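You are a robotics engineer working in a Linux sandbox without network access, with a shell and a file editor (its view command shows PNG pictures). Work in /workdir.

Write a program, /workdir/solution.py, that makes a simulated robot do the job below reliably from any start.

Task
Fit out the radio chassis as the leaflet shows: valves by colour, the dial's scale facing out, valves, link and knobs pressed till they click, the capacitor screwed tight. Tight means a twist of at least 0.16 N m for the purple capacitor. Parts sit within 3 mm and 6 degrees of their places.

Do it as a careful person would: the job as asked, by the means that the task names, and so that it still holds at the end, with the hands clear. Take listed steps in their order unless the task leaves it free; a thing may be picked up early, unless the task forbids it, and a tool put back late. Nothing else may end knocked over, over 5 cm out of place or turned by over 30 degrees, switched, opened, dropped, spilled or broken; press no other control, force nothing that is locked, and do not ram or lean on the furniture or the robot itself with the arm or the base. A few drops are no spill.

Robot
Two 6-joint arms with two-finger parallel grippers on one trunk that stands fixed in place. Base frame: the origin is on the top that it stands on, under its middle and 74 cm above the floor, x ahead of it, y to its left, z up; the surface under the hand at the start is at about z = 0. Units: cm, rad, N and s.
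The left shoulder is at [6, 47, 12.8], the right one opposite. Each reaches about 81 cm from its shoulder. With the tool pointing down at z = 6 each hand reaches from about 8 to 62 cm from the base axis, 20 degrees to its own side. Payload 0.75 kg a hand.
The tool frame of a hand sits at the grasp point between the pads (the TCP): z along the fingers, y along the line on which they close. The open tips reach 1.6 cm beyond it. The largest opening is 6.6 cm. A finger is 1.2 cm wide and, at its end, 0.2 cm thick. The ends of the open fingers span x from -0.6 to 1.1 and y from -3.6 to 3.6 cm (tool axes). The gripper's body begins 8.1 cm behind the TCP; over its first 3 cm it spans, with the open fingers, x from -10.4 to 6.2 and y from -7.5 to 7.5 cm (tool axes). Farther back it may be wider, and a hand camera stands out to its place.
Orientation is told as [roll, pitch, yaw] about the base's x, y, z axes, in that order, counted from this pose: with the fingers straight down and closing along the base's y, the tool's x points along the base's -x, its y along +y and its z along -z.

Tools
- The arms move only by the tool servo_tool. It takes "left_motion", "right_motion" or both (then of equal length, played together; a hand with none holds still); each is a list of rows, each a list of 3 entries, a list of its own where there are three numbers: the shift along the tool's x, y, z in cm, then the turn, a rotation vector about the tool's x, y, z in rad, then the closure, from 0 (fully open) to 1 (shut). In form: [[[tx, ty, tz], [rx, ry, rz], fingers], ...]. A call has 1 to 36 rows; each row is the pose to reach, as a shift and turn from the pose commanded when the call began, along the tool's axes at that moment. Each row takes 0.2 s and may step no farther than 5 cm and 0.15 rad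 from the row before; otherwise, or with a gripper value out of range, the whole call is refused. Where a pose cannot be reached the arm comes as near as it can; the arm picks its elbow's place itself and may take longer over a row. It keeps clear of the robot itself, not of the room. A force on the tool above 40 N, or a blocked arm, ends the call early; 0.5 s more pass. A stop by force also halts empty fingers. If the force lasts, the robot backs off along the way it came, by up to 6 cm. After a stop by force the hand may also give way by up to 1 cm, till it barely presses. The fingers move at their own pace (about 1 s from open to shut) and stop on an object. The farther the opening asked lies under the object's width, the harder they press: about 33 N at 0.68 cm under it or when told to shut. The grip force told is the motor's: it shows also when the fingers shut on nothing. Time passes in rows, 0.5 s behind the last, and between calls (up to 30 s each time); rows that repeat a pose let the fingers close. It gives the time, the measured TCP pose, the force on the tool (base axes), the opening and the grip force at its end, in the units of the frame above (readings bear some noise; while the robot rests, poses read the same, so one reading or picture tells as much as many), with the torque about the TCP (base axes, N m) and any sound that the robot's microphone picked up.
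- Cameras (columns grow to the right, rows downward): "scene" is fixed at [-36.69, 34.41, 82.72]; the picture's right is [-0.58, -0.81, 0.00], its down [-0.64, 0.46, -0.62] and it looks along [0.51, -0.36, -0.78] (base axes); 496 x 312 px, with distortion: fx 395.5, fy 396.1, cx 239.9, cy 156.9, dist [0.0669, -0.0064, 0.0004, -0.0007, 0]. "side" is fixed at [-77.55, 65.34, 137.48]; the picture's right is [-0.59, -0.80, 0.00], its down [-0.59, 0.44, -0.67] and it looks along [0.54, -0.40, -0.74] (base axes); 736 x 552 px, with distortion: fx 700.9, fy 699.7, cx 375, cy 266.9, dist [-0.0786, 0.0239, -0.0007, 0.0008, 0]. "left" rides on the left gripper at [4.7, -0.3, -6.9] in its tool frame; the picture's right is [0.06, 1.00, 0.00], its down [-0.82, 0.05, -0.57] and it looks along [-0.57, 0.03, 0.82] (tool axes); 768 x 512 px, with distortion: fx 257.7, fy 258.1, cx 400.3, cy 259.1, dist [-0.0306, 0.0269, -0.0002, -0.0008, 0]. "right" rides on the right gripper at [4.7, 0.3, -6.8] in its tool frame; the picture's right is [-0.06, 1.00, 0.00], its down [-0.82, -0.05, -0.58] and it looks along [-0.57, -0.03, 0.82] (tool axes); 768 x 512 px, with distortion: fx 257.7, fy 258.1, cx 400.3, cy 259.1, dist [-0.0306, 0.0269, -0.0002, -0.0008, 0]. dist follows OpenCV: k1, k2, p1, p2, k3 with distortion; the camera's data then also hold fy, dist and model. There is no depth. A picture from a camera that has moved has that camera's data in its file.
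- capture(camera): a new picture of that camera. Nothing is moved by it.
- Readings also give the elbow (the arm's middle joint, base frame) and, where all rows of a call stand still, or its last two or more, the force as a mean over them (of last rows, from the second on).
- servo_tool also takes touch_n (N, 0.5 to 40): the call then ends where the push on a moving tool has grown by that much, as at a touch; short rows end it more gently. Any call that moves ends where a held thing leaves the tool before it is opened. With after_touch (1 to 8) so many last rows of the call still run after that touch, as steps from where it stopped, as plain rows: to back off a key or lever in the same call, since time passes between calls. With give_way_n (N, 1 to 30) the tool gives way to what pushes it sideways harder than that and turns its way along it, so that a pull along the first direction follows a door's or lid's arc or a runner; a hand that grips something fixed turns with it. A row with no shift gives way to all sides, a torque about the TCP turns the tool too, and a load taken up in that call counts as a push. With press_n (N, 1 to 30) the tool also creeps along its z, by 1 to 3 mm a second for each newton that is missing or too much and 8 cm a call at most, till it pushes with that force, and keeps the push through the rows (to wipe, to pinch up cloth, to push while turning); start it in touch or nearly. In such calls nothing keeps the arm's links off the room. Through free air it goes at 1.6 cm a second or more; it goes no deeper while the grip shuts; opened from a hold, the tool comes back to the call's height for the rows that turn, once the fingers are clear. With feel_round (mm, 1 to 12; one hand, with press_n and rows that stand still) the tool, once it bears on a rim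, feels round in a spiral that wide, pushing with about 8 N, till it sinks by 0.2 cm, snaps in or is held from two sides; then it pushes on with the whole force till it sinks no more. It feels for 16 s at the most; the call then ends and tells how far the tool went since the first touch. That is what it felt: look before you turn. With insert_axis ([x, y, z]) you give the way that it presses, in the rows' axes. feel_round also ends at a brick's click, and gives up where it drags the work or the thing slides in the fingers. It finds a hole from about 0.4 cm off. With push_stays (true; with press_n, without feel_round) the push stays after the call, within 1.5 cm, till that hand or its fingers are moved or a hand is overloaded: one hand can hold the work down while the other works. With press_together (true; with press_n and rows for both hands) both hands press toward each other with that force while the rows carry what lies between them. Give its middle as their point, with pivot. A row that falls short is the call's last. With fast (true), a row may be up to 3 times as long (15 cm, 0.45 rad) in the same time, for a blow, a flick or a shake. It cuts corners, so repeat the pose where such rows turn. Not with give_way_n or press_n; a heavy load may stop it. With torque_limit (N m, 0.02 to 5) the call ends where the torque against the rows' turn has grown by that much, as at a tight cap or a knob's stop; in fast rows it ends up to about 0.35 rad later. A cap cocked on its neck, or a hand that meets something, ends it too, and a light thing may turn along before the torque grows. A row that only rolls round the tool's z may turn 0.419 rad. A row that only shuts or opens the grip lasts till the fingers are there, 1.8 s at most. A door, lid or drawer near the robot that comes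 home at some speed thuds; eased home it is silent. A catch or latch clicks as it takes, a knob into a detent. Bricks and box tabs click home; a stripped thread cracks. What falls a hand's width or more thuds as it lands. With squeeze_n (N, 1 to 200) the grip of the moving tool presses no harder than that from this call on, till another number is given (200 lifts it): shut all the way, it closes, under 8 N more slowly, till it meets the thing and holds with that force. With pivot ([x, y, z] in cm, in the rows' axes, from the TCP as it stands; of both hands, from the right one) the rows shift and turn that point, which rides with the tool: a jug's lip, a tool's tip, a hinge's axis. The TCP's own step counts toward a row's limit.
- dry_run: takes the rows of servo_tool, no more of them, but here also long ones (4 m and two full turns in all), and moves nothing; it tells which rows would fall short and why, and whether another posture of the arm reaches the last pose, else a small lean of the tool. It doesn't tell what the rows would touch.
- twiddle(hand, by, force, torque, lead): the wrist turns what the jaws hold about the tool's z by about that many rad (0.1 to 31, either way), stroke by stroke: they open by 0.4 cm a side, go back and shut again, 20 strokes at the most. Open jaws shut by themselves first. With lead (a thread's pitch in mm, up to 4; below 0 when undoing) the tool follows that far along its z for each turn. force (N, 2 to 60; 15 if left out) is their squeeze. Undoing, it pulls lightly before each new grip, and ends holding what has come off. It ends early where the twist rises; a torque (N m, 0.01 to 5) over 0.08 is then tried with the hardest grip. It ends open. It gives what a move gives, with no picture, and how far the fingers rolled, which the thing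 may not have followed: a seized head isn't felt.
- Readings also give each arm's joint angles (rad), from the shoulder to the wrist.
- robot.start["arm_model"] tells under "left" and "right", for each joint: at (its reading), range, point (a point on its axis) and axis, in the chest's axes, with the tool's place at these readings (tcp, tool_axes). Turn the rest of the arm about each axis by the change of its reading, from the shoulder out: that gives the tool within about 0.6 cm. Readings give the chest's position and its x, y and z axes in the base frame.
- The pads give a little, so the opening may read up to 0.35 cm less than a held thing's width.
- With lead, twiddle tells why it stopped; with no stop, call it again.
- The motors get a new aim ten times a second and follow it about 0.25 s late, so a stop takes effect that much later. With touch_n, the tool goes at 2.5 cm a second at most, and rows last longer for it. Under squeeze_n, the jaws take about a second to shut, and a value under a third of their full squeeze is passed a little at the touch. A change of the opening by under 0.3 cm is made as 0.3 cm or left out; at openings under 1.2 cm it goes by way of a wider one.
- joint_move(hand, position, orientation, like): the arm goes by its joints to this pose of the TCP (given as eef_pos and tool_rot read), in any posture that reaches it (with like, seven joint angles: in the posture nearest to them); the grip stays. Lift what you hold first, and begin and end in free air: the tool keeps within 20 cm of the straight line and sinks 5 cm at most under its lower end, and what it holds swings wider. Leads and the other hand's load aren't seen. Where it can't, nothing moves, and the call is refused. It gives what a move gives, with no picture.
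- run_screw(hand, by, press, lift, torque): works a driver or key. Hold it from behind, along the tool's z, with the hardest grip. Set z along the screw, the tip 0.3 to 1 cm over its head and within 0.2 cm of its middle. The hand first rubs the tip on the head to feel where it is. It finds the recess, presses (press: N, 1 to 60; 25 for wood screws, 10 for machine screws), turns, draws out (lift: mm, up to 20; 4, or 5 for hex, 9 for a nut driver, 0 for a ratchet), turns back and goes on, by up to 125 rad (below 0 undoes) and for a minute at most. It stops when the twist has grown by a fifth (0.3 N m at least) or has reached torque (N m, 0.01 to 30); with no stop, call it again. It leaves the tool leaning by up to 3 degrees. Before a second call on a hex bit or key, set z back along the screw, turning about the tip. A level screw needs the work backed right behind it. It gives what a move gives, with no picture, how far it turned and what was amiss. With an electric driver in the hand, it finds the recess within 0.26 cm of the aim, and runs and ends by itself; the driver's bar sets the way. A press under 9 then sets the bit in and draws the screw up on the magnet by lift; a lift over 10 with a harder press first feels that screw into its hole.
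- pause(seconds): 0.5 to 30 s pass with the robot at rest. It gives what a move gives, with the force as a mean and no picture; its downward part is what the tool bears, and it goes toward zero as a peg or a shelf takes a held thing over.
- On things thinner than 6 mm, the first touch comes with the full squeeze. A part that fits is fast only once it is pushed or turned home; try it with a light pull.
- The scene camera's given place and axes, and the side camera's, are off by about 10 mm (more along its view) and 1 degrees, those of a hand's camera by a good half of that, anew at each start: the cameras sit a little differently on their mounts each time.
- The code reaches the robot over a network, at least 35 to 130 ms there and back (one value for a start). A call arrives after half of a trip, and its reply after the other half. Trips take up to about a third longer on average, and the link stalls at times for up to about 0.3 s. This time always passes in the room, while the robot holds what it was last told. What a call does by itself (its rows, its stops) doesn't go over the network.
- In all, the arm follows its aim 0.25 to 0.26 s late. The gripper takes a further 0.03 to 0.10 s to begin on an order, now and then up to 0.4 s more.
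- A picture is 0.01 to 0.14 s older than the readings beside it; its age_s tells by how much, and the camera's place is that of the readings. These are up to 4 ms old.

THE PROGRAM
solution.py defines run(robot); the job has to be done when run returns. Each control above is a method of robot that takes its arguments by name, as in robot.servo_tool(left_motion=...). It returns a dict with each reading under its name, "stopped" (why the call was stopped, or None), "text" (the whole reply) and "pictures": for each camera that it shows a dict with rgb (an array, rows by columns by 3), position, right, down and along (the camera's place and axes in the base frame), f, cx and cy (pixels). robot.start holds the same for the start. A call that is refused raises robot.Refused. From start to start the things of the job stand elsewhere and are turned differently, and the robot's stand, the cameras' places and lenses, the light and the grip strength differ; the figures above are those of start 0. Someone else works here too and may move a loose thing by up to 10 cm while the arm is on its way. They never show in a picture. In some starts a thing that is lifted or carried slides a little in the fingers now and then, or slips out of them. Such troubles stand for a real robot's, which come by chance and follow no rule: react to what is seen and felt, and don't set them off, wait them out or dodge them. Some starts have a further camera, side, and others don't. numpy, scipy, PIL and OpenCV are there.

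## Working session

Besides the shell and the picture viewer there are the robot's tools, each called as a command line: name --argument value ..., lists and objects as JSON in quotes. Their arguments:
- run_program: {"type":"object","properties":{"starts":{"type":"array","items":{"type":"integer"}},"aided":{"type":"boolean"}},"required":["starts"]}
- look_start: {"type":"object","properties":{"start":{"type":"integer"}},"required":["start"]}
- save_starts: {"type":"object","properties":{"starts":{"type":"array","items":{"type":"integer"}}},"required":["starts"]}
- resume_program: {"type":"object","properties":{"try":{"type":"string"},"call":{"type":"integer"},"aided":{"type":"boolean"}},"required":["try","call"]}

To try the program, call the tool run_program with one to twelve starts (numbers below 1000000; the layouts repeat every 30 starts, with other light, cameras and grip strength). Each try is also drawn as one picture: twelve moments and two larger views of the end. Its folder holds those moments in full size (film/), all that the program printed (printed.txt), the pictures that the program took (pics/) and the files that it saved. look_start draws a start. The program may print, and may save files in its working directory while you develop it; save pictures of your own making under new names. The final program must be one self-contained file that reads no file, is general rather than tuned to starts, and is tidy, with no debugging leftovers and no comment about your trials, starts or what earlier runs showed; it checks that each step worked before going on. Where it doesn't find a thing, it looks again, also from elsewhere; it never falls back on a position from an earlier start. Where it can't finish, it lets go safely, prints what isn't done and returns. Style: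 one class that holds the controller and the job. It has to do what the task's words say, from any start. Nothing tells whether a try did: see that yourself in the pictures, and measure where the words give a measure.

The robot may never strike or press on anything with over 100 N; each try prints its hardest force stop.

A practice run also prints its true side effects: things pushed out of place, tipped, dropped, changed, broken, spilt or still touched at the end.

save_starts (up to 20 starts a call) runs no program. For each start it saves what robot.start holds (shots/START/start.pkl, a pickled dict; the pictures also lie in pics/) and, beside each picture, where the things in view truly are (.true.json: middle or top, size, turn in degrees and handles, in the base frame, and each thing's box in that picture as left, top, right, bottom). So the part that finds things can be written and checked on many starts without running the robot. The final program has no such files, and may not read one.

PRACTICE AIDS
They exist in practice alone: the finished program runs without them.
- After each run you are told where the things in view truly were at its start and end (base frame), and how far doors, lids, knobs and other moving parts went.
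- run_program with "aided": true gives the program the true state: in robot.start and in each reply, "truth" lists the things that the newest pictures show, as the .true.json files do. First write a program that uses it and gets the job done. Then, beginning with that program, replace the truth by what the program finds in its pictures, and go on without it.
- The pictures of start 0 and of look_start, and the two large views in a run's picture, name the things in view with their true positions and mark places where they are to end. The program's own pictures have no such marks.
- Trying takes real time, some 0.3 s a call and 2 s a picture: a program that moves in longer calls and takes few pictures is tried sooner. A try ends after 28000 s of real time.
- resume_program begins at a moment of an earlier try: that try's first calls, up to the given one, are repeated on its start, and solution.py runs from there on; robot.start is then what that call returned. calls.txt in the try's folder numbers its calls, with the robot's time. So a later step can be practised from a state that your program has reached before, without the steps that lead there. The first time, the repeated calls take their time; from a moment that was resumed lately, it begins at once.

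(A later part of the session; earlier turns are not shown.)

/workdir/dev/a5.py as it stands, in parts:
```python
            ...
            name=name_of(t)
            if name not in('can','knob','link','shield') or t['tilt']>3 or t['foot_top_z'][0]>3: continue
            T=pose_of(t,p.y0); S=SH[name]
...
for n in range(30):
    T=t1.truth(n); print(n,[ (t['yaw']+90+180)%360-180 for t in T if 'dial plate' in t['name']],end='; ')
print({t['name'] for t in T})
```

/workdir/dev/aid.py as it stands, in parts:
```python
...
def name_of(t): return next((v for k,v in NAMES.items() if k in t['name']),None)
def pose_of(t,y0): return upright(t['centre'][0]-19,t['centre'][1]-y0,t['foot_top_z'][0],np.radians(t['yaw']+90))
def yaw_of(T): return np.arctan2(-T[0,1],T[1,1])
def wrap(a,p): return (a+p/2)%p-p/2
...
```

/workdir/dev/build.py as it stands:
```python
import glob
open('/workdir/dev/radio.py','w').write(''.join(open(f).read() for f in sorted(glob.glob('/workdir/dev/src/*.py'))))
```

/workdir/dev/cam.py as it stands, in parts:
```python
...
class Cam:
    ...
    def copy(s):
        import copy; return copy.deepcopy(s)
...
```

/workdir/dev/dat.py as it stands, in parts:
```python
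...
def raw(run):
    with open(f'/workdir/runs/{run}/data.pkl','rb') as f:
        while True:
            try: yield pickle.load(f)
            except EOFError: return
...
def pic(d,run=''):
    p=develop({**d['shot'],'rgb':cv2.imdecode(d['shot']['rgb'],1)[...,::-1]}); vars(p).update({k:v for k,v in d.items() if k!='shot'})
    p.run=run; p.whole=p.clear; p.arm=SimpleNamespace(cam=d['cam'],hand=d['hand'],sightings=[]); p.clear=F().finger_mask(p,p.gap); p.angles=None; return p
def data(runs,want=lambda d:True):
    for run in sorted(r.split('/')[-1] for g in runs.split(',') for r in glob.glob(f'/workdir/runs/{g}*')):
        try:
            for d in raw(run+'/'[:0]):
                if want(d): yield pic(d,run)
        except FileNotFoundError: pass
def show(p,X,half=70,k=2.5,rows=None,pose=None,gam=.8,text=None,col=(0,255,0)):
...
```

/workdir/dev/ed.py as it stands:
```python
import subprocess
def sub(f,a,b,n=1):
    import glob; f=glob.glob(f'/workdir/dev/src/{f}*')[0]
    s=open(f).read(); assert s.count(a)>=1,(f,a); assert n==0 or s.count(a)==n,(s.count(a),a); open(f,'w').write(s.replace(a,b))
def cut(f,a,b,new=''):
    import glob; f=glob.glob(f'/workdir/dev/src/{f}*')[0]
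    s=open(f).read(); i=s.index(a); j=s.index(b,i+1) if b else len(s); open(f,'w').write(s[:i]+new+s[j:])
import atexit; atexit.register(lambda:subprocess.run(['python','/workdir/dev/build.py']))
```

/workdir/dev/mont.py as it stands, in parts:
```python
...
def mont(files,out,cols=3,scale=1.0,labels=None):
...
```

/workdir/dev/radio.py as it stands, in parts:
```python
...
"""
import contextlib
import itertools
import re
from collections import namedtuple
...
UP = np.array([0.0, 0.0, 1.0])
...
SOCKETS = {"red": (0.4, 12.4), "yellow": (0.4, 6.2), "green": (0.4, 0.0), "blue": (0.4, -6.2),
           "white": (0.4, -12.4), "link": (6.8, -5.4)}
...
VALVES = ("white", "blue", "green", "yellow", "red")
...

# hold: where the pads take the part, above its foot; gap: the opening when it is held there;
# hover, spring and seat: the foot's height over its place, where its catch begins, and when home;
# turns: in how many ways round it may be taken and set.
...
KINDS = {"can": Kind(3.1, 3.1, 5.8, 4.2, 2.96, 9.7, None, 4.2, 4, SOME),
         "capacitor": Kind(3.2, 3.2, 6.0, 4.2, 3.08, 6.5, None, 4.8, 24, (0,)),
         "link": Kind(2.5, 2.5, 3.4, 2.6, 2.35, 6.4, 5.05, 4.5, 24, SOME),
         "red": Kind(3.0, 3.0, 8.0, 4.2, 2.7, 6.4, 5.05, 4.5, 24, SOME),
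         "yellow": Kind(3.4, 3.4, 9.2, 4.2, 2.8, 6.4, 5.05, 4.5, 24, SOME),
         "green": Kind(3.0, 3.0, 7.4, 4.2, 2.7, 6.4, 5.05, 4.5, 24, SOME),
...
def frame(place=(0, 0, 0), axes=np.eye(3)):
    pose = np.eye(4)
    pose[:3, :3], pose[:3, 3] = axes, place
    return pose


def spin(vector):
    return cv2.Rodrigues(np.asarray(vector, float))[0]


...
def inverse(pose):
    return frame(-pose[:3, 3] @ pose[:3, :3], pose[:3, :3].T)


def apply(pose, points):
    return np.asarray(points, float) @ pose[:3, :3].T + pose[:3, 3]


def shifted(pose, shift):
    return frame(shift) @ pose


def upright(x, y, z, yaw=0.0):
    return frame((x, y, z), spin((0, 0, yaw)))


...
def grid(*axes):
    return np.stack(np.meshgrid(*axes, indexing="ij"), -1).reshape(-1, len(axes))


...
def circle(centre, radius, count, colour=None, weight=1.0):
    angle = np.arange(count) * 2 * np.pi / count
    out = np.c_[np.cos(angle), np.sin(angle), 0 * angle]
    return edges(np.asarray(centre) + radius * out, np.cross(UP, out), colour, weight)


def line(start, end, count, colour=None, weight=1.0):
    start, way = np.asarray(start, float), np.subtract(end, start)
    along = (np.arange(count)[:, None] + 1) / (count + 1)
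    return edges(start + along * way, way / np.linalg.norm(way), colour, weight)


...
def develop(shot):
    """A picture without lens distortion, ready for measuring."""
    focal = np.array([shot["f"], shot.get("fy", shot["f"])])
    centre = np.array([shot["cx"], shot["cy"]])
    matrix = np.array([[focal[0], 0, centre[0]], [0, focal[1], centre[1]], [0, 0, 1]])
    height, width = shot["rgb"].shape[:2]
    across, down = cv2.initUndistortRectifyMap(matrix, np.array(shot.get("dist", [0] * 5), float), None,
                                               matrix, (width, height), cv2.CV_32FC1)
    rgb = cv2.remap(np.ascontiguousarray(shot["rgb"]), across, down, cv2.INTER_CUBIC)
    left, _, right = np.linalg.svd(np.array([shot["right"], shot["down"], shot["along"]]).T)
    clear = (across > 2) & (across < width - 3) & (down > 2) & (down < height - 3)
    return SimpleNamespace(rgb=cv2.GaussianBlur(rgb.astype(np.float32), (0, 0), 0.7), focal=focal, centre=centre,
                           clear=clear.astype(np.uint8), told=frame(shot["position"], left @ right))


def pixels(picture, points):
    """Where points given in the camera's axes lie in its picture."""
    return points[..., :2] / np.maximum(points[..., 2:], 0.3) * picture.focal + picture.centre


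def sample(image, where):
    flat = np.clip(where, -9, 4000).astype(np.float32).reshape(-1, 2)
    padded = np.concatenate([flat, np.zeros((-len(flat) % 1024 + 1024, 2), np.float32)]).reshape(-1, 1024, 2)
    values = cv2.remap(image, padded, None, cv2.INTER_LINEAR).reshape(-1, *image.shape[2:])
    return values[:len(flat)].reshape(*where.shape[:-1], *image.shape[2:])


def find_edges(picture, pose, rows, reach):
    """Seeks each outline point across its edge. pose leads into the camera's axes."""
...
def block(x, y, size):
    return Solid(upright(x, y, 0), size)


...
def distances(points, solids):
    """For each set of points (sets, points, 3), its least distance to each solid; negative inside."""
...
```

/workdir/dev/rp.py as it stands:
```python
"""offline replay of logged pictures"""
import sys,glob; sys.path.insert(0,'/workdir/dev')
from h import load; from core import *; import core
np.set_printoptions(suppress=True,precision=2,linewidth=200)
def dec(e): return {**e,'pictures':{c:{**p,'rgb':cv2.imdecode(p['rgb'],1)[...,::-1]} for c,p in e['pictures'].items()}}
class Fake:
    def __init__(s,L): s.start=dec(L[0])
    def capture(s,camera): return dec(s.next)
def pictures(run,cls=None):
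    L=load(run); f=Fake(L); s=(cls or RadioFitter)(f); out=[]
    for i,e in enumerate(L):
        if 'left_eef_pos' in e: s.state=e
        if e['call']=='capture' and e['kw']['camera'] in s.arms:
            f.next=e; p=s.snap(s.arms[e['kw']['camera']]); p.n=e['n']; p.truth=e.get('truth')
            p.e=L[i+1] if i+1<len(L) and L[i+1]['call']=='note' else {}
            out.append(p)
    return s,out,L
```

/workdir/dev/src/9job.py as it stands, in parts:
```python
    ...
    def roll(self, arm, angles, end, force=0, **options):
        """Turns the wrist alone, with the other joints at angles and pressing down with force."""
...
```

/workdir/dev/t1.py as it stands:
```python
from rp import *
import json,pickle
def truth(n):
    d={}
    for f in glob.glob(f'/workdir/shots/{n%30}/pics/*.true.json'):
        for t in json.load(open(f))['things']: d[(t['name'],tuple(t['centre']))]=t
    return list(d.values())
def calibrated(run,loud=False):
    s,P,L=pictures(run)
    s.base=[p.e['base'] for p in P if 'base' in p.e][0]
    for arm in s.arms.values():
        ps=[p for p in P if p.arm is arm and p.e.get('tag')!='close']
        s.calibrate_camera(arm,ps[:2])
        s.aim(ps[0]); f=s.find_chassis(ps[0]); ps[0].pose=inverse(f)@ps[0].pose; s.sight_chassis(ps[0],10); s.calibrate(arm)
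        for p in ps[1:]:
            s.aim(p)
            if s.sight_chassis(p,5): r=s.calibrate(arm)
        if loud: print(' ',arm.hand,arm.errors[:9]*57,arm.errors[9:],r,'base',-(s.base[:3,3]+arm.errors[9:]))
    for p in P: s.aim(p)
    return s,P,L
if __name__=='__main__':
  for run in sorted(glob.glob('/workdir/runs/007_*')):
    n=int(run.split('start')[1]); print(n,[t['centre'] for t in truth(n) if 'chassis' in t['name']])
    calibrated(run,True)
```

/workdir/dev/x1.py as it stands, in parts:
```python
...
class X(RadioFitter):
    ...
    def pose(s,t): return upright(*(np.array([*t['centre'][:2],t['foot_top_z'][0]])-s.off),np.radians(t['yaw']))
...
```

```bash
cd /workdir/dev; cat > src/3w_look.py <<'E'


# A look is a thing's edges: outline rows, and for the face on either side its normal and its paint.
Look = namedtuple("Look", "rows normals colours least sharp")


def body(plan, profile, pose=np.eye(4), pitch=0.4):
    """The edges of a shape whose plan is scaled by a profile of (radius, height, paint of the next face)."""
    corners = apply(pose, [np.c_[radius * plan, np.full(len(plan), z)] for radius, z, _ in profile])
    ahead = np.roll(corners, -1, 1)
    normals = np.cross(ahead[:-1] - corners[1:], ahead[1:] - corners[:-1])
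    normals /= np.linalg.norm(normals, axis=2, keepdims=True)
    found = []
    for i, k in np.ndindex(normals.shape[:2]):
        for end, faces in ((ahead[i, k], [(i, k), (i - 1, k)]), (corners[i + 1, k], [(i, k - 1), (i, k)])):
            length = np.linalg.norm(end - corners[i, k])
            if length > 0.05 and faces[1][0] >= 0:
                sides, paints = [normals[face] for face in faces], [profile[j][2] for j, _ in faces]
                colours = [PAINTS.get(paint, (0, 0, 0)) for paint in paints]
                least = [2 if paint is None else 0.5 if paint in SHINY else -2 for paint in paints]
                sharp = paints[0] != paints[1] or sides[0] @ sides[1] < 0.5
                found += [(row, sides, colours, least, sharp)
                          for row in line(corners[i, k], end, max(1, int(length / pitch)))]
    return found


@functools.cache
def look_of(name):
    disc, square = circle((0, 0, 0), 1.005, 24)[:, :2], np.array([[1, 1], [-1, 1], [-1, -1], [1, -1]])
    if name == "can":
        found = (body(square, [(0, 0, None), (1.52, 0, "metal"), (1.52, 5.79, "metal"), (0, 5.79, None)])
                 + body(disc[::2], [(1, 5.93, "metal"), (0.41, 5.93, "brass"), (0, 5.93, None)]))
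    elif name == "dial":
        found = body(square * (2.75, 6), [(0, -0.22, "scale"), (1, -0.22, "strip"), (1, 0.22, "back"), (0, 0.22, None)],
                     frame((0, 0, 2.75), spin((0, np.pi / 2, 0))))
        found = [edge for edge in found if edge[0][2] > 1.5]
    elif name == "leaflet":
        found = body(square * (15, 21), [(0, -0.1, None), (1, -0.1, None), (1, 0, "paper"), (0, 0, None)],
                     LEAFLET @ frame((0, 0, 15), spin((0, -np.pi / 2, 0))), 1.5)
    elif name in VALVES:
        top = KINDS[name].height - 1.46
        found = [edge for radius, low, high, paint in ((1.49, 1.2, 3.05, name), (0.99, 4.1, 4.11, "mica"),
                                                       (0.66, 4.1, top, "anode"), (0.97, top, top + 0.01, "mica"))
                 for edge in body(disc, [(0, low, None), (radius, low, paint), (radius, high, None)])]
    else:
        found = body(disc, PROFILES[name])
    return Look(*map(np.array, zip(*found)))


def shown(look, eye):
    """For each edge that shows from eye, which of its two faces are turned that way."""
    faces = ((eye - look.rows[:, :3])[:, None] * look.normals).sum(2) > 0
    return faces & ((faces[:, 0] != faces[:, 1]) | look.sharp)[:, None]


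def likeness(picture, points, colours):
    """How like the given colours the picture is at points in the camera's axes; nothing where it is blocked."""
    off = sample(picture.logs, pixels(picture, points)) - colours
    shade = off.mean(-1)
    return np.exp(-0.5 * (((off ** 2).sum(-1) - 3 * shade ** 2) / 0.25 ** 2 + (shade / 0.55) ** 2))


def match(picture, name, pose, shifts):
    """For each shift of pose: the sum of how well the paints end at the outline, and the points' count."""
    look, into = look_of(name), inverse(picture.pose) @ pose
    row, side = np.nonzero(shown(look, inverse(into)[:3, 3]) & (look.normals @ pose[2, :3] > look.least))
    points = apply(into, look.rows[row, :3])
    inward = np.cross(look.rows[row, 3:6] @ into[:3, :3].T, points) * (1 - 2 * side)[:, None]
    inward *= 3 * points[:, 2:] / picture.focal[0] / np.linalg.norm(inward, axis=1, keepdims=True)
    points = points + (shifts @ picture.pose[:3, :3])[:, None]
    colours = look.colours[row, side].astype(np.float32)
    seen = sample(picture.clear, pixels(picture, points)) * (points[..., 2] > 1)
    gain = likeness(picture, points + inward, colours) - likeness(picture, points - inward, colours)
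    return (gain * seen).sum(1), seen.sum(1)
E
python - <<'E'
from ed import *
sub('1','import contextlib\n','import contextlib\nimport functools\n')
sub('1','''
# hold: where''','''# Paints are log RGB too, counted from the table's wood. Shiny ones show only where they face up.
PAINTS = {"metal": (0.55, 0.85, 1.08), "brass": (0.25, 0.22, -0.3), "cream": (0.8, 1.03, 1.2),
          "purple": (-0.25, -0.15, 0.75), "black": (-1.2, -1.05, -0.9), "copper": (-0.5, -1.2, -1.6),
          "hollow": (-1.9, -2.0, -1.9), "anode": (-0.58, -0.46, -0.28), "mica": (0.3, 0.55, 0.78),
          "scale": (0.75, 0.92, 0.85), "back": (-1.15, -1.2, -1.25), "strip": (0.4, -0.35, -0.25),
          "paper": (0.85, 1.1, 1.3), "red": (0.15, -0.78, -0.87), "yellow": (0.3, 0.3, -0.55),
          "green": (-0.7, 0.0, -0.33), "blue": (-0.85, -0.27, 0.45), "white": (0.25, 0.5, 0.7)}
SHINY = ("metal", "brass", "cream")
WOOD = np.array([4.51, 4.22, 3.91])
PROFILES = {"capacitor": [(0, 0, "metal"), (1.57, 0, "metal"), (1.6, 1.24, "purple"), (1.58, 5.52, "metal"),
                          (1.6, 5.73, "metal"), (1.41, 6.05, "metal"), (0, 6.05, None)],
            "link": [(0, 1.18, "black"), (1.24, 1.18, "black"), (1.24, 3.22, "black"), (1.04, 3.42, "black"),
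                     (0, 3.42, None)],
            "shield": [(0, 0, "hollow"), (1.85, 0, "copper"), (1.87, 6.5, None), (1.6, 6.57, "hollow"), (0, 6.57, None)],
            "knob": [(0, 0, "cream"), (1.46, 0, "cream"), (1.46, 1.84, "cream"), (0.79, 2.07, "brass"), (0, 2.07, None)]}
LEAFLET = np.array([[0.891, 0, 0.454, -9.65], [0, 1, 0, 0], [-0.454, 0, 0.891, 0], [0, 0, 0, 1]])    # its leaning face

# hold: where''')
sub('3vis','''    return SimpleNamespace(rgb=cv2.GaussianBlur(rgb.astype(np.float32), (0, 0), 0.7), focal=focal, centre=centre,
                           clear=clear.astype(np.uint8), told=frame(shot["position"], left @ right))
''','''    rgb = cv2.GaussianBlur(rgb.astype(np.float32), (0, 0), 0.7)
    logs = np.log(rgb + 8) - WOOD.astype(np.float32)
    wood = logs[clear & (logs.std(2) < 0.1) & (abs(logs[..., 1]) < 0.7)]
    return SimpleNamespace(rgb=rgb, logs=logs - wood.sum(0) / np.float32(len(wood) + 10000), focal=focal, centre=centre,
                           clear=clear.astype(np.uint8), told=frame(shot["position"], left @ right))
''')
E
cat > se.py <<'E'
from dat import *
import time
def rests(name,lying=False):
    if name=='leaflet': return [upright(0,0,0,y) for y in np.arange(-.5,.51,.025)],None
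    k=KINDS[name]; foot={'dial':.6}.get(name,.9 if name in SOCKETS else 0)
    n={'can':6,'dial':96}.get(name,1)
    return [upright(0,0,foot,2*np.pi*i/n/min(k.turns,4)) for i in range(n)],foot+k.height
def search(name,pictures,xs,ys):
    R,top=rests(name); places=grid(xs,ys,[0]); cols=np.unique(look_of(name).colours.reshape(-1,3),axis=0); cols=cols[cols.any(1)].astype(np.float32)
    hope=np.zeros(len(places))
    for p in pictures:
        X=apply(inverse(p.pose),places+top*UP); hope=np.maximum(hope,np.max([likeness(p,X,c) for c in cols],0)*sample(p.clear,pixels(p,X)))
    hope=cv2.dilate(hope.reshape(len(xs),-1),np.ones((5,5))).ravel()>.5
    hope&=distances(places[:,None]+UP,[block(0,0,(19,32,5))])[:,0]>1
    idx=np.flatnonzero(hope); tiles=(places[idx,:2]//5)@(1,100)
    total=np.zeros((len(R),len(places)),np.float32); count=total.copy()
    for p in pictures:
        g=np.zeros_like(total); X=apply(inverse(p.pose),places+top/2*UP); vis=sample(p.clear,pixels(p,X))>0
        for t in np.unique(tiles[vis[idx]]):
            I=idx[tiles==t]; m=places[I].mean(0)
            for k,r in enumerate(R):
                g[k,I],n=match(p,name,shifted(r,m),places[I]-m); count[k,I]+=n
        total+=np.array([cv2.dilate(x.reshape(len(xs),-1),np.ones((3,3))).ravel() for x in g])
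    sc=total/(count+20); out=[]
    sc[count==0]=0
    for _ in range(5):
        k,i=np.unravel_index(sc.argmax(),sc.shape); out.append((sc[k,i],shifted(R[k],places[i]))); sc[:,np.linalg.norm(places-places[i],axis=1)<(2.8 if name!='dial' else 7)]=0
    return out,len(idx)
if __name__=='__main__':
  for run in sorted(glob.glob('/workdir/runs/01[45]*'))[:int(sys.argv[2])]:
    run=run.split('/')[-1]; P=[pic(d) for d in raw(run) if d['tag']=='survey' and d['n']<45]; y0=P[0].y0; T=[t for p in P for t in p.truth]
    for name in sys.argv[1].split(','):
        t0=time.time(); out,n=search(name,P,np.arange(-6,48,.33)-19,np.arange(-56,56,.33)-y0); s=''
        for sc,T_ in out:
            t=min((t for t in T if name_of(t)),key=lambda t:np.linalg.norm((pose_of(t,y0)-T_)[:2,3])); d=np.linalg.norm((pose_of(t,y0)-T_)[:2,3])
            s+=f' {sc:.2f}'+(f'*{d:.1f}' if d<1.5 and name_of(t)==name else f'({name_of(t)})' if d<4 else f'({T_[0,3]+19:.0f},{T_[1,3]+y0:.0f})')
        print(run[4:].ljust(8),name.ljust(6),s,f'| {n} {time.time()-t0:.1f}s')
E
python se.py can,capacitor,knob,shield,link,red,yellow,green,blue,white,dial 2
```

```text
start2   can     0.76*0.4 0.66*0.1 0.33(43,3) 0.33(capacitor) 0.32(knob) | 13215 1.7s
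start2   capacitor  0.50*0.5 0.23(can) 0.22(blue) 0.16(knob) 0.14(45,46) | 12812 0.4s
start2   knob    0.74*0.2 0.72*0.4 0.62*0.3 0.32(34,-19) 0.20(yellow) | 12388 0.4s
start2   shield  0.33*0.5 0.05(6,7) 0.05(-3,40) 0.05(11,42) 0.05(dial) | 3801 0.2s
start2   link    0.55*0.4 0.44(47,51) 0.40(47,45) 0.31(32,-12) 0.23(43,-17) | 12078 0.3s
start2   red     0.43*0.2 0.31(yellow) 0.21(green) 0.18(43,11) 0.17(41,-16) | 35198 0.9s
start2   yellow  0.46*0.5 0.26(red) 0.20(39,-19) 0.20(42,11) 0.20(blue) | 34703 1.0s
start2   green   0.36*0.5 0.27(yellow) 0.27(red) 0.17(knob) 0.16(knob) | 35267 0.9s
start2   blue    0.31*0.4 0.31(yellow) 0.27(red) 0.20(42,11) 0.19(39,-19) | 34842 1.0s
start2   white   0.27*0.4 0.22(41,10) 0.22(can) 0.21(yellow) 0.18(knob) | 35507 1.0s
start2   dial    0.58(-5,-53) 0.54*0.7 0.35(-6,8) 0.29(-6,-9) 0.28(38,5) | 28022 118.5s
start3   can     0.76*0.5 0.72*0.5 0.39(capacitor) 0.31(knob) 0.29(34,0) | 12667 1.6s
start3   capacitor  0.61*0.6 0.19(blue) 0.19(can) 0.19(can) 0.13(blue) | 12549 0.4s
start3   knob    0.80*0.4 0.74*0.4 0.66*0.4 0.24(36,3) 0.21(30,-17) | 12690 0.4s
start3   shield  0.30*0.4 0.05(-4,40) 0.05(shield) 0.04(9,41) 0.04(16,-27) | 3686 0.2s
start3   link    0.52*0.5 0.36(47,53) 0.24(47,-14) 0.24(47,-23) 0.22(yellow) | 13575 0.3s
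start3   red     0.33*0.7 0.24(blue) 0.18(white) 0.18(34,14) 0.17(43,-15) | 40453 1.1s
start3   yellow  0.27(blue) 0.22(34,13) 0.20(red) 0.19(yellow) 0.19(white) | 39196 1.1s
start3   green   0.25*0.6 0.22(red) 0.21(blue) 0.16(white) 0.15(44,-15) | 40909 1.1s
start3   blue    0.40*0.6 0.22(red) 0.20(white) 0.20(42,-16) 0.19(34,13) | 39755 1.1s
start3   white   0.33*0.2 0.24(33,12) 0.20(39,49) 0.19(38,4) 0.19(yellow) | 39471 1.2s
start3   dial    0.51(-5,-54) 0.47*0.3 0.26(-5,7) 0.25(18,-16) 0.23(14,-30) | 28810 130.5s
```

```bash
cd /workdir/dev; cat > a6.py <<'E'
from dat import *
from scipy.optimize import least_squares
import t1
sq=np.array([[1, 1], [-1, 1], [-1, -1], [1, -1]])
def rect(a,b,z): return np.vstack([line((*(sq[i]*(a,b)),z),(*(sq[(i+1)%4]*(a,b)),z),25 if i%2 else 10,(.47,.58,.5)) for i in range(4)])
for key,g0 in (('dial plate',(1.9,6.9,1.6)),('valve block',(5.8,9,2))):
    V=[]
    for p in data('014,015',lambda d:d['tag']=='survey' and d['n']<45 or d['tag']=='close' and d['name'] in('dial','link','red')):
        t=next((t for t in p.truth if key in t['name']),None)
        if t and t['foot_top_z'][0]<1: V.append((p,inverse(p.pose)@pose_of(t,p.y0)@frame(-t['foot_top_z'][0]*UP)))
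    print(t1.truth(3)[[key in t['name'] for t in t1.truth(3)].index(True)])
    g=np.array(g0,float)
    for reach in(8,5,4,3):
        E=[find_edges(p,f,rect(*g),reach) for p,f in V]
        r=lambda g:np.concatenate([(((pixels(p,apply(f,rect(*g)[:,:3]))-e[0])*e[1]).sum(1))[e[3]] for (p,f),e in zip(V,E)])
        g=least_squares(r,g,loss='cauchy').x
    print(key,g,len(r(g)),np.median(abs(r(g))))
print([t for t in t1.truth(3) if 'leaflet' in t['name']])
for n in (3,4,27):
  T=t1.truth(n); R=next(t for t in T if 'valve block' in t['name']); print([(name_of(t),(inverse(pose_of(R,0))@pose_of(t,0))[:3,3].round(2).tolist()) for t in T if name_of(t) in SOCKETS])
E
python a6.py
```

```text
{'name': 'tuning dial plate', 'centre': [16.1, -22.6, 3.4], 'size': [12.0, 0.4, 5.5], 'yaw': -103.0, 'tilt': 0, 'foot_top_z': [0.6, 6.1]}
dial plate [2.27 7.26 2.05] 932 0.5857798356972039Traceback (most recent call last):
  File "/workdir/dev/a6.py", line 11, in <module>
    print(t1.truth(3)[[key in t['name'] for t in t1.truth(3)].index(True)])
                      ~~~~~~~~~~~~~~~~~~~~~~~~~~~~~~~~~~~~~~~~~~~~~^^^^^^
ValueError: True is not in list
```

```bash
cd /workdir/dev; python - <<'E'
from dat import *
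import t1
for n in (4,27,29,10):
  T=t1.truth(n); R=next((t for t in T if 'valve block' in t['name']),None); print(n,R, [t for t in T if 'leaflet' in t['name']])
  if R: print([(name_of(t),(inverse(pose_of(R,0))@pose_of(t,0))[:3,3].round(2).tolist()) for t in T if name_of(t) in SOCKETS])
E
```

```text
4 None [{'name': 'radio leaflet', 'centre': [44.0, -1.4, 13.3], 'size': [42.0, 19.3, 26.5], 'yaw': -90.0, 'tilt': 0, 'foot_top_z': [0.0, 26.5], 'box': [-63, 87, 366, 568]}]
27 None [{'name': 'radio leaflet', 'centre': [45.5, -4.2, 13.3], 'size': [42.0, 19.3, 26.5], 'yaw': -99.0, 'tilt': 0, 'foot_top_z': [0.0, 26.5], 'box': [-53, 83, 338, 531]}]
29 {'name': 'valve block', 'centre': [21.6, 34.4, 1.0], 'size': [18.0, 11.6, 2.0], 'yaw': -96.0, 'tilt': 0, 'foot_top_z': [0.0, 2.0], 'box': [288, -1, 474, 114]} []
[('red', [-3.11, -0.03, 0.9]), ('yellow', [3.07, 6.15, 0.9]), ('green', [-3.07, 6.21, 0.9]), ('blue', [3.07, -6.21, 0.9]), ('white', [3.11, 0.03, 0.9]), ('link', [-3.16, -6.26, 0.9])]
10 None [{'name': 'radio leaflet', 'centre': [49.4, -2.9, 13.3], 'size': [42.0, 19.3, 26.5], 'yaw': -91.0, 'tilt': 0, 'foot_top_z': [0.0, 26.5], 'box': [-51, 186, 384, 523]}]
```

```bash
cd /workdir/dev; python - <<'E'
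from ed import *
sub('3w','''    elif name in VALVES:''','''    elif name in STANDS:
        found = body(square * STANDS[name][:2] / 2, [(0, 0, None), (1, 0, None), (1, 2, "pine"), (0, 2, None)], pitch=1)
    elif name in VALVES:''')
sub('1','"paper": (0.85, 1.1, 1.3), ','"paper": (0.85, 1.1, 1.3), "pine": (0.5, 0.62, 0.52),\n          ')
sub('1','LEAFLET = ','STANDS = {"rack": (11.6, 18, 2), "block": (4.5, 14.5, 2)}      # for the valves and the link; for the dial\nLEAFLET = ')
sub('3w','def match(picture, name, pose, shifts):','def match(picture, name, pose, shifts, depth=3):')
sub('3w','inward *= 3 *','inward *= depth *')
open('/workdir/dev/src/3w_look.py','a').write('''

def search(pictures, name, rests, key, pitch, area):
    """Tries a look in each of its rests all over an area; key is its top's height. Yields the best matches in turn."""
    xs, ys = (np.arange(low, high, pitch) for low, high in area)
    places, look = grid(xs, ys, [0]), look_of(name)

    def widened(values, by):
        return cv2.dilate(values.reshape(len(xs), -1), np.ones((by, by))).ravel()

    paints = np.unique(look.colours[look.least < 1], axis=0).astype(np.float32)
    tops = [apply(inverse(picture.pose), places + key * UP) for picture in pictures]
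    seen = [sample(picture.clear, pixels(picture, top)) * (top[:, 2] > 1) for picture, top in zip(pictures, tops)]
    hope = np.max([likeness(picture, top, paint) * clear for picture, top, clear in zip(pictures, tops, seen)
                   for paint in paints], 0)
    hopeful = np.flatnonzero(widened(hope, 5) > 0.5)
    tiles = places[hopeful, :2] // (16 * pitch) @ (1, 1000)
    total, count = np.zeros((2, len(rests), len(places)), np.float32)
    for (picture, clear), (k, rest) in itertools.product(zip(pictures, seen), enumerate(rests)):
        gain = np.zeros(len(places), np.float32)
        for tile in np.unique(tiles[clear[hopeful] > 0]):
            some = hopeful[tiles == tile]
            middle = places[some].mean(0)
            gain[some], points = match(picture, name, shifted(rest, middle), places[some] - middle, 9 * pitch)
            count[k, some] += points
        total[k] += widened(gain, 3)
    scores = total / (count + 30) * (count > 0)
    for _ in range(8):
        k, best = np.unravel_index(scores.argmax(), scores.shape)
        yield scores[k, best], shifted(rests[k], places[best])
        scores[:, np.linalg.norm(places - places[best], axis=1) < 2.7] = 0
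''')
E
cat > se.py <<'E'
from dat import *
import time,t1
for run in sorted(glob.glob('/workdir/runs/01[45]*')):
    run=run.split('/')[-1]; P=[pic(d) for d in raw(run) if d['tag']=='survey' and d['n']<45]; y0=P[0].y0; T=[t for p in P for t in p.truth]+t1.truth(int(run.split('start')[1]))
    tr={name_of(t) or t['name']:pose_of(t,y0) for t in T}
    tr['rack']=tr['white']@frame((-3.1,0,-.9)); tr['block']=tr['dial']@frame((0,0,-.6)); tr['leaflet']=tr.get('radio leaflet',np.eye(4))
    v=(tr['white']-tr['red'])[:2,3]; tr['rack']=upright(*(tr['white']+tr['red'])[:2,3]/2,0,np.arctan2(v[1],v[0]))
    for name,R,key,area in (('rack',np.arange(-1.57,1.57,.1),2,(-4,46)),('block',np.arange(-1.57,1.57,.1),2,(-4,46)),('leaflet',np.arange(-.5,.51,.04),19,(30,60))):
        t0=time.time(); s=''
        for sc,q in list(search(P,name,[upright(0,0,0,y) for y in R],key,1,(np.array(area)-19,(-56-y0,56-y0))))[:4]:
            d=(q-tr[name])[:2,3]; s+=f' {sc:.2f}'+(f'*({d[0]:.1f},{d[1]:.1f},{wrap(yaw_of(q)-yaw_of(tr[name]),np.pi):.2f})' if np.linalg.norm(d)<5 else f'({q[0,3]+19:.0f},{q[1,3]+y0:.0f})')
        print(run[4:].ljust(8),name.ljust(6),s,f'{time.time()-t0:.1f}s')
E
python se.py
```

```text
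start2   rack    0.31*(-0.5,1.2,-0.03) 0.31(24,38) 0.29(25,-49) 0.29*(1.5,3.2,-0.03) 5.3s
start2   block   0.42*(-1.1,1.0,-0.07) 0.40*(0.9,-1.0,-0.07) 0.34*(-2.1,-2.0,0.03) 0.31(17,-32) 3.5s
start2   leaflet  0.28(51,-36) 0.27(46,-39) 0.22(51,-39) 0.21(48,-37) 1.3s
start3   rack    0.33*(-2.8,0.4,0.10) 0.32*(0.2,1.4,-0.00) 0.30(23,46) 0.27*(-0.8,-1.6,-0.00) 5.4s
start3   block   0.44*(-2.1,1.6,0.06) 0.38*(0.9,0.6,0.06) 0.37*(-2.1,-1.4,0.06) 0.37(27,43) 3.4s
start3   leaflet  0.22(49,-38) 0.22(48,-30) 0.21(33,37) 0.21(46,-38) 1.0s
start10  rack    0.40*(-1.3,0.1,-0.05) 0.36(26,37) 0.34*(0.7,3.1,-0.05) 0.32*(0.7,-1.9,-0.05) 4.6s
start10  block   0.48*(-0.7,-0.6,0.01) 0.35*(-0.7,2.4,0.01) 0.31(28,28) 0.30(26,30) 3.2s
start10  leaflet  0.35(47,-28) 0.27(49,-26) 0.25(47,-24) 0.25(48,-19) 1.1s
start13  rack    0.39*(-1.4,-0.5,-0.02) 0.34*(0.6,1.5,-0.02) 0.34*(-1.4,4.5,0.08) 0.32*(0.6,-2.5,-0.02) 5.1s
start13  block   0.53*(0.8,1.4,-0.04) 0.52*(-1.2,-0.6,0.06) 0.33(25,24) 0.33*(0.8,-2.6,0.06) 3.5s
start13  leaflet  0.37(48,-16) 0.26(35,-16) 0.25(48,-29) 0.24(49,-19) 1.1s
start16  rack    0.34*(-1.1,-0.3,-0.03) 0.31*(-0.1,4.7,-0.03) 0.30*(-2.1,2.7,0.07) 0.29(6,-31) 5.6s
start16  block   0.29(25,30) 0.29(24,23) 0.29(26,25) 0.28(27,32) 3.6s
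start16  leaflet  0.43(43,-31) 0.36(45,-33) 0.31(43,-39) 0.31(42,-25) 1.2s
start19  rack    0.34(25,35) 0.32*(-0.8,-0.9,-0.03) 0.31*(0.2,3.1,0.07) 0.29(26,41) 5.7s
start19  block   0.44*(-1.1,0.1,-0.04) 0.41*(0.9,2.1,-0.04) 0.37*(0.9,-1.9,-0.04) 0.35*(-2.1,-2.9,0.06) 3.7s
start19  leaflet  0.31(45,-33) 0.30(45,-16) 0.27(47,-35) 0.24(45,-27) 1.3s
start23  rack    0.46*(0.7,1.3,0.06) 0.42*(-1.3,-0.7,0.06) 0.27*(1.7,-3.7,1.56) 0.26(24,46) 6.0s
start23  block   0.49*(0.6,0.5,0.03) 0.44*(-1.4,-1.5,0.03) 0.35*(-1.4,2.5,0.03) 0.33(22,40) 4.0s
start23  leaflet  0.49(48,27) 0.42(50,29) 0.38(48,35) 0.37(47,23) 1.1s
start27  rack    0.37*(0.2,0.2,-0.02) 0.33*(-0.8,4.2,-0.02) 0.32*(-2.8,2.2,0.08) 0.30*(-1.8,-1.8,-0.02) 5.7s
start27  block   0.39*(-1.6,0.0,-0.06) 0.33(28,30) 0.33*(1.4,1.0,0.04) 0.32(27,38) 3.5s
start27  leaflet  0.28(45,-39) 0.24(47,-37) 0.22(43,-41) 0.22(46,-30) 1.0s
start3   rack    0.35*(-2.8,1.4,0.10) 0.31*(0.2,0.4,-0.00) 0.29(22,45) 0.27(7,-20) 4.9s
start3   block   0.44*(-2.1,1.6,0.06) 0.38(27,43) 0.37*(0.9,0.6,0.06) 0.37*(-2.1,-1.4,0.06) 3.3s
start3   leaflet  0.36(51,-36) 0.35(51,-32) 0.30(51,-28) 0.23(49,-30) 1.0s
start4   rack    0.36*(-0.2,-1.8,0.02) 0.35*(-1.2,4.2,0.02) 0.33*(-1.2,1.2,0.02) 0.30(11,-27) 4.2s
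start4   block   0.43*(-1.8,-0.5,-0.00) 0.40*(0.2,1.5,-0.00) 0.36(21,31) 0.34(24,25) 2.8s
start4   leaflet  0.24(48,-38) 0.21(44,-40) 0.21(47,-32) 0.19(44,-33) 1.0s
start7   rack    0.38*(-1.3,0.0,-0.02) 0.35*(0.7,-2.0,-0.02) 0.32(20,36) 0.31*(0.7,3.0,-0.02) 4.7s
start7   block   0.41*(-0.7,-0.7,-0.01) 0.34*(1.3,1.3,-0.01) 0.33(22,27) 0.32(20,29) 3.1s
start7   leaflet  0.36(46,31) 0.33(48,29) 0.32(46,15) 0.31(46,26) 1.0s
start8   rack    0.39*(-1.3,0.4,-0.02) 0.36*(0.7,-1.6,-0.02) 0.32(23,35) 0.30(22,41) 4.1s
start8   block   0.46*(0.4,0.2,0.02) 0.37*(-1.6,-1.8,0.02) 0.33(25,26) 0.32(27,28) 2.8s
start8   leaflet  0.35(45,-35) 0.31(43,-22) 0.30(43,-29) 0.30(42,-25) 1.2s
```

```bash
cd /workdir/dev; python - <<'E'
from ed import *
cut('3w','def likeness','def match','''def unlike(picture, points, colours):
    """How far the picture is from the given colours at points in the camera's axes; shade counts less than hue."""
    off = sample(picture.logs, pixels(picture, points)) - colours
    shade = off.mean(-1)
    return 0.5 * (((off ** 2).sum(-1) - 3 * shade ** 2) / 0.25 ** 2 + (shade / 0.55) ** 2)


''')
sub('3w','''    gain = likeness(picture, points + inward, colours) - likeness(picture, points - inward, colours)
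''','''    inside, outside = unlike(picture, points + inward, colours), unlike(picture, points - inward, colours)
    gain = np.exp(-np.minimum(inside, outside)) * np.tanh(2 * (outside - inside))
''')
sub('3w','likeness(picture, top, paint) * clear','np.exp(-unlike(picture, top, paint)) * clear')
E
cat > a7.py <<'E'
from dat import *
run=sys.argv[1]; P=[pic(d) for d in raw(run) if d['tag']=='survey' and d['n']<45]; y0=P[0].y0; T=[t for p in P for t in p.truth]
tr={name_of(t) or t['name']:pose_of(t,y0) for t in T}; o=[]
for p in P[3:]:
    R=[]
    for k in SOCKETS:
        L=look_of(k); R.append(apply(tr[k],L.rows[shown(L,(inverse(tr[k])@p.pose)[:3,3]).any(1),:3]))
    c=(tr['white']+tr['red'])[:3,3]/2+3*UP
    o+=[show(p,c,half=110,k=2.7)]
import t1
tl=next(t for t in t1.truth(int(run.split('start')[1])) if 'leaflet' in t['name']); L=look_of('leaflet'); q=pose_of(tl,y0)
for p in (P[1],P[2],P[5]):
    o.append(show(p,apply(p.pose,(0,0,1)),half=390,k=297/390,rows=L.rows[shown(L,(inverse(q)@p.pose)[:3,3]).any(1)],pose=q,col=(0,0,255)))
    print(match(p,'leaflet',q,np.zeros((1,3)),9))
mont([cv2.resize(x,(594,594)) for x in o],'../v/a.png',3)
E
python a7.py 015_start4
```

```text
(array([16.5], dtype=float32), array([17], dtype=uint64))
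(array([15.7], dtype=float32), array([21], dtype=uint64))
(array([15.77], dtype=float32), array([19], dtype=uint64))
```

View /workdir/v/a.png

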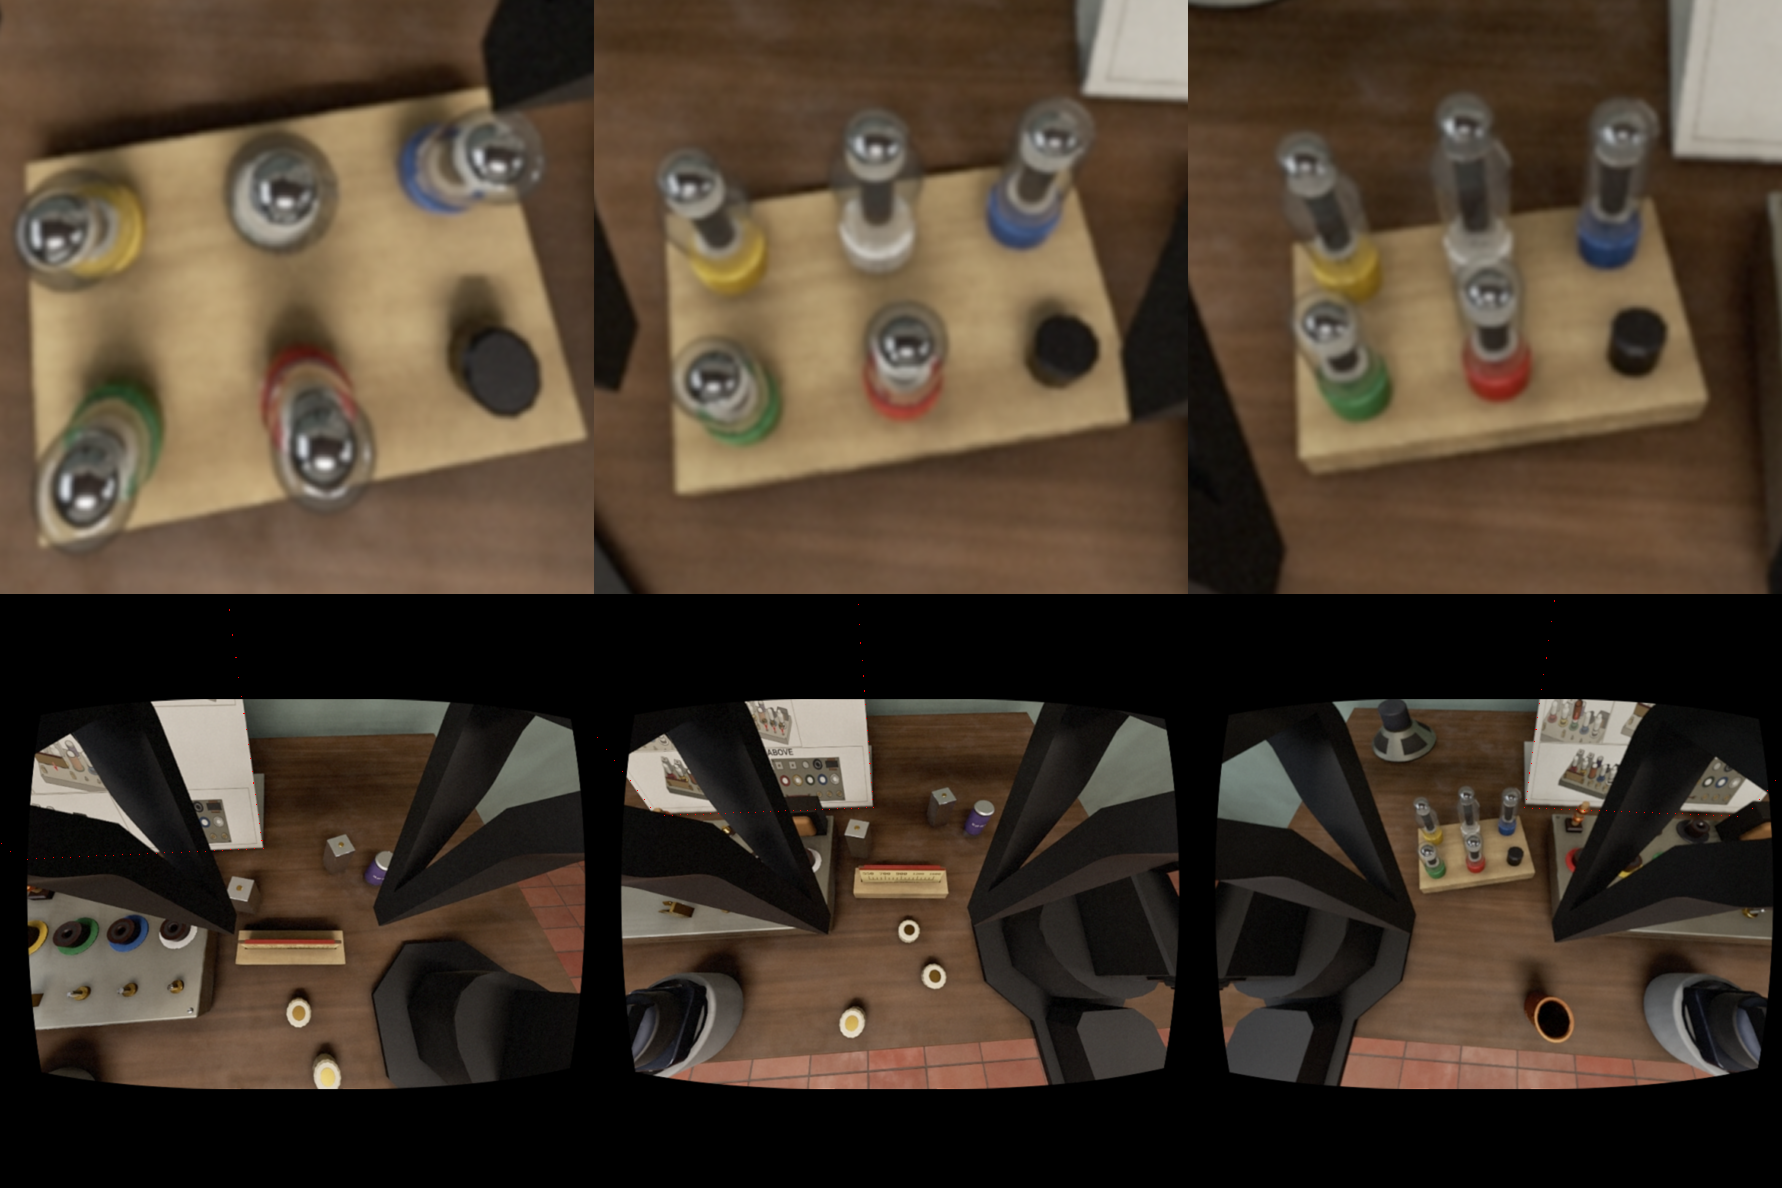

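```bash
cd /workdir/dev; python - <<'E'
from ed import *
cut('3w','    tops = [apply','    scores = total','''    hope = np.zeros(len(places))
    for picture, paint in itertools.product(pictures, paints):
        top = apply(inverse(picture.pose), places + key * UP)
        hope = np.maximum(hope, (unlike(picture, top, paint) < 0.7) * sample(picture.clear, pixels(picture, top)))
    hopeful = np.flatnonzero(widened(hope, 5))
    tiles = places[hopeful, :2] // (16 * pitch) @ (1, 1000)
    total, count = np.zeros((2, len(rests), len(places)), np.float32)
    for picture, (k, rest) in itertools.product(pictures, enumerate(rests)):
        gain = np.zeros(len(places), np.float32)
        for tile in np.unique(tiles[np.linalg.norm(places[hopeful, :2] - picture.pose[:2, 3], axis=1) < 36]):
            some = hopeful[tiles == tile]
            middle = places[some].mean(0)
            gain[some], points = match(picture, name, shifted(rest, middle), places[some] - middle, 2 + 4 * pitch)
            count[k, some] += points
        total[k] += widened(gain, 3) if pitch < 0.5 else gain
''')
sub('3w','LEAFLET @ frame((0, 0, 15), spin((0, -np.pi / 2, 0)))','LEANING @ frame((0, 0, 15), spin((0, -np.pi / 2, 0)))')
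sub('1','''LEAFLET = np.array([[0.891, 0, 0.454, -9.65], [0, 1, 0, 0], [-0.454, 0, 0.891, 0], [0, 0, 0, 1]])    # its leaning face''','''LEANING = np.array([[0.891, 0, 0.454, 0], [0, 1, 0, 0], [-0.454, 0, 0.891, 0], [0, 0, 0, 1]])      # the leaflet's face''')
E
sed -i "s/tr\['leaflet'\]=tr.get('radio leaflet',np.eye(4))/tr['leaflet']=tr.get('radio leaflet',np.eye(4))@frame((-9.65,0,0))/; s/19,(30,60)/6,(28,48)/" se.py; python se.py
```

```text
start2   rack    0.44*(-0.5,0.2,-0.03) 0.37*(0.5,4.2,-0.03) 0.34*(-0.5,-3.8,0.07) 0.26(26,44) 5.7s
start2   block   0.53*(-0.1,0.0,0.03) 0.33*(-0.1,-3.0,0.03) 0.33*(-0.1,3.0,-0.07) 0.30(25,30) 3.8s
start2   leaflet  0.58*(-0.5,-0.5,0.02) 0.40*(2.5,-0.5,-0.14) 0.33*(-3.5,-0.5,0.18) 0.32(45,-4) 1.5s
start3   rack    0.43*(0.2,0.4,-0.00) 0.36*(-3.8,1.4,0.10) 0.30*(-3.8,-1.6,1.50) 0.24*(1.2,4.4,0.10) 5.2s
start3   block   0.46*(-0.1,-0.4,0.06) 0.36(27,42) 0.30*(0.9,4.6,-0.04) 0.27*(-1.1,-3.4,-0.04) 3.5s
start3   leaflet  0.55*(0.7,-0.3,-0.01) 0.33*(3.7,-0.3,0.15) 0.28(38,-7) 0.28(38,-10) 1.7s
start10  rack    0.50*(-0.3,0.1,-0.05) 0.42*(-0.3,4.1,-0.05) 0.35*(-0.3,-3.9,-0.05) 0.32(25,42) 5.6s
start10  block   0.41*(-0.7,0.4,0.01) 0.33*(-0.7,3.4,0.01) 0.32(28,29) 0.31*(0.3,-3.6,0.01) 3.7s
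start10  leaflet  0.59*(0.2,-0.3,-0.00) 0.38*(-2.8,-1.3,0.16) 0.36*(3.2,-0.3,-0.20) 0.33(40,-13) 2.1s
start13  rack    0.45*(-0.4,-0.5,-0.02) 0.38*(-0.4,3.5,0.08) 0.37(23,39) 0.35*(-0.4,-3.5,-0.02) 5.1s
start13  block   0.56*(-0.2,0.4,-0.04) 0.33*(0.8,-3.6,0.06) 0.33(24,25) 0.32(25,32) 3.6s
start13  leaflet  0.67*(0.4,-1.0,0.03) 0.53*(2.4,1.0,-0.17) 0.42*(-0.6,2.0,0.03) 0.40*(1.4,-4.0,0.03) 2.1s
start16  rack    0.40*(-0.1,-0.3,-0.03) 0.36*(-1.1,3.7,0.07) 0.31(24,37) 0.30*(-0.1,-4.3,-0.03) 5.9s
start16  block   0.34(26,31) 0.33(24,24) 0.27(21,25) 0.26(28,25) 4.0s
start16  leaflet  0.65*(0.0,-0.5,0.01) 0.37*(4.0,-0.5,0.01) 0.34*(0.0,-3.5,0.01) 0.32(33,-32) 2.2s
start19  rack    0.41*(-0.8,0.1,-0.03) 0.41*(-0.8,4.1,0.07) 0.36(25,40) 0.31*(0.2,-3.9,-0.03) 5.8s
start19  block   0.49*(-0.1,0.1,-0.04) 0.36(28,27) 0.32*(-1.1,-2.9,0.06) 0.30*(0.9,3.1,-0.04) 3.9s
start19  leaflet  0.62*(-0.2,0.0,0.01) 0.40*(2.8,0.0,-0.15) 0.37(42,-8) 0.34*(-3.2,-1.0,0.17) 2.1s
start23  rack    0.53*(-0.3,0.3,0.06) 0.36*(2.7,-3.7,1.56) 0.33*(0.7,4.3,0.06) 0.28*(-3.3,-2.7,1.56) 5.5s
start23  block   0.55*(-0.4,-0.5,0.03) 0.31*(-0.4,2.5,-0.07) 0.31(22,39) 0.27(18,40) 3.6s
start23  leaflet  0.68(38,11) 0.45(39,26) 0.41(40,29) 0.40(36,13) 1.5s
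start27  rack    0.46*(-0.8,0.2,-0.02) 0.40*(-1.8,3.2,-0.02) 0.31*(1.2,-3.8,-0.02) 0.30(24,43) 5.5s
start27  block   0.42*(-0.6,0.0,-0.06) 0.35(28,37) 0.33(27,30) 0.33(25,36) 3.6s
start27  leaflet  0.59*(0.0,-0.3,0.02) 0.37*(3.0,-0.3,-0.18) 0.27(43,-3) 0.24*(-3.0,-1.3,0.26) 1.8s
start3   rack    0.42*(0.2,0.4,-0.00) 0.37*(-3.8,1.4,-0.00) 0.29*(-3.8,-1.6,1.50) 0.25*(1.2,4.4,0.10) 5.0s
start3   block   0.46*(-0.1,-0.4,0.06) 0.36(27,42) 0.30*(0.9,4.6,-0.04) 0.27*(-1.1,-3.4,-0.04) 3.4s
start3   leaflet  0.54*(0.7,-0.3,-0.01) 0.33*(3.7,-0.3,0.15) 0.28(38,-7) 0.27(38,-10) 1.5s
start4   rack    0.51*(-0.2,0.2,0.02) 0.39*(0.8,-3.8,0.02) 0.37*(-1.2,4.2,0.02) 0.33(20,39) 5.0s
start4   block   0.37(24,26) 0.37(23,32) 0.32*(-0.8,-0.5,-0.00) 0.31(20,32) 3.4s
start4   leaflet  0.57*(0.7,0.4,-0.02) 0.28*(-2.3,-0.6,0.10) 0.25*(-0.3,-2.6,-0.02) 0.24(34,-9) 1.8s
start7   rack    0.54*(-0.3,0.0,-0.02) 0.42*(-0.3,4.0,-0.02) 0.36*(-0.3,-4.0,-0.02) 0.31(22,21) 5.5s
start7   block   0.39*(0.3,0.3,-0.01) 0.36(23,28) 0.35(20,28) 0.32*(0.3,3.3,-0.01) 3.7s
start7   leaflet  0.62*(-0.1,-0.2,0.03) 0.40*(2.9,-0.2,0.15) 0.35*(-2.1,1.8,-0.21) 0.35(37,12) 1.9s
start8   rack    0.50*(-0.3,0.4,-0.02) 0.38*(-1.3,4.4,0.08) 0.37(23,40) 0.31*(0.7,-3.6,-0.02) 4.8s
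start8   block   0.38(26,27) 0.38*(0.4,0.2,0.02) 0.32*(0.4,4.2,0.02) 0.32(23,26) 3.2s
start8   leaflet  0.63*(0.0,0.2,-0.03) 0.34*(0.0,-2.8,0.01) 0.33(39,-12) 0.32*(0.0,3.2,0.01) 2.0s
```

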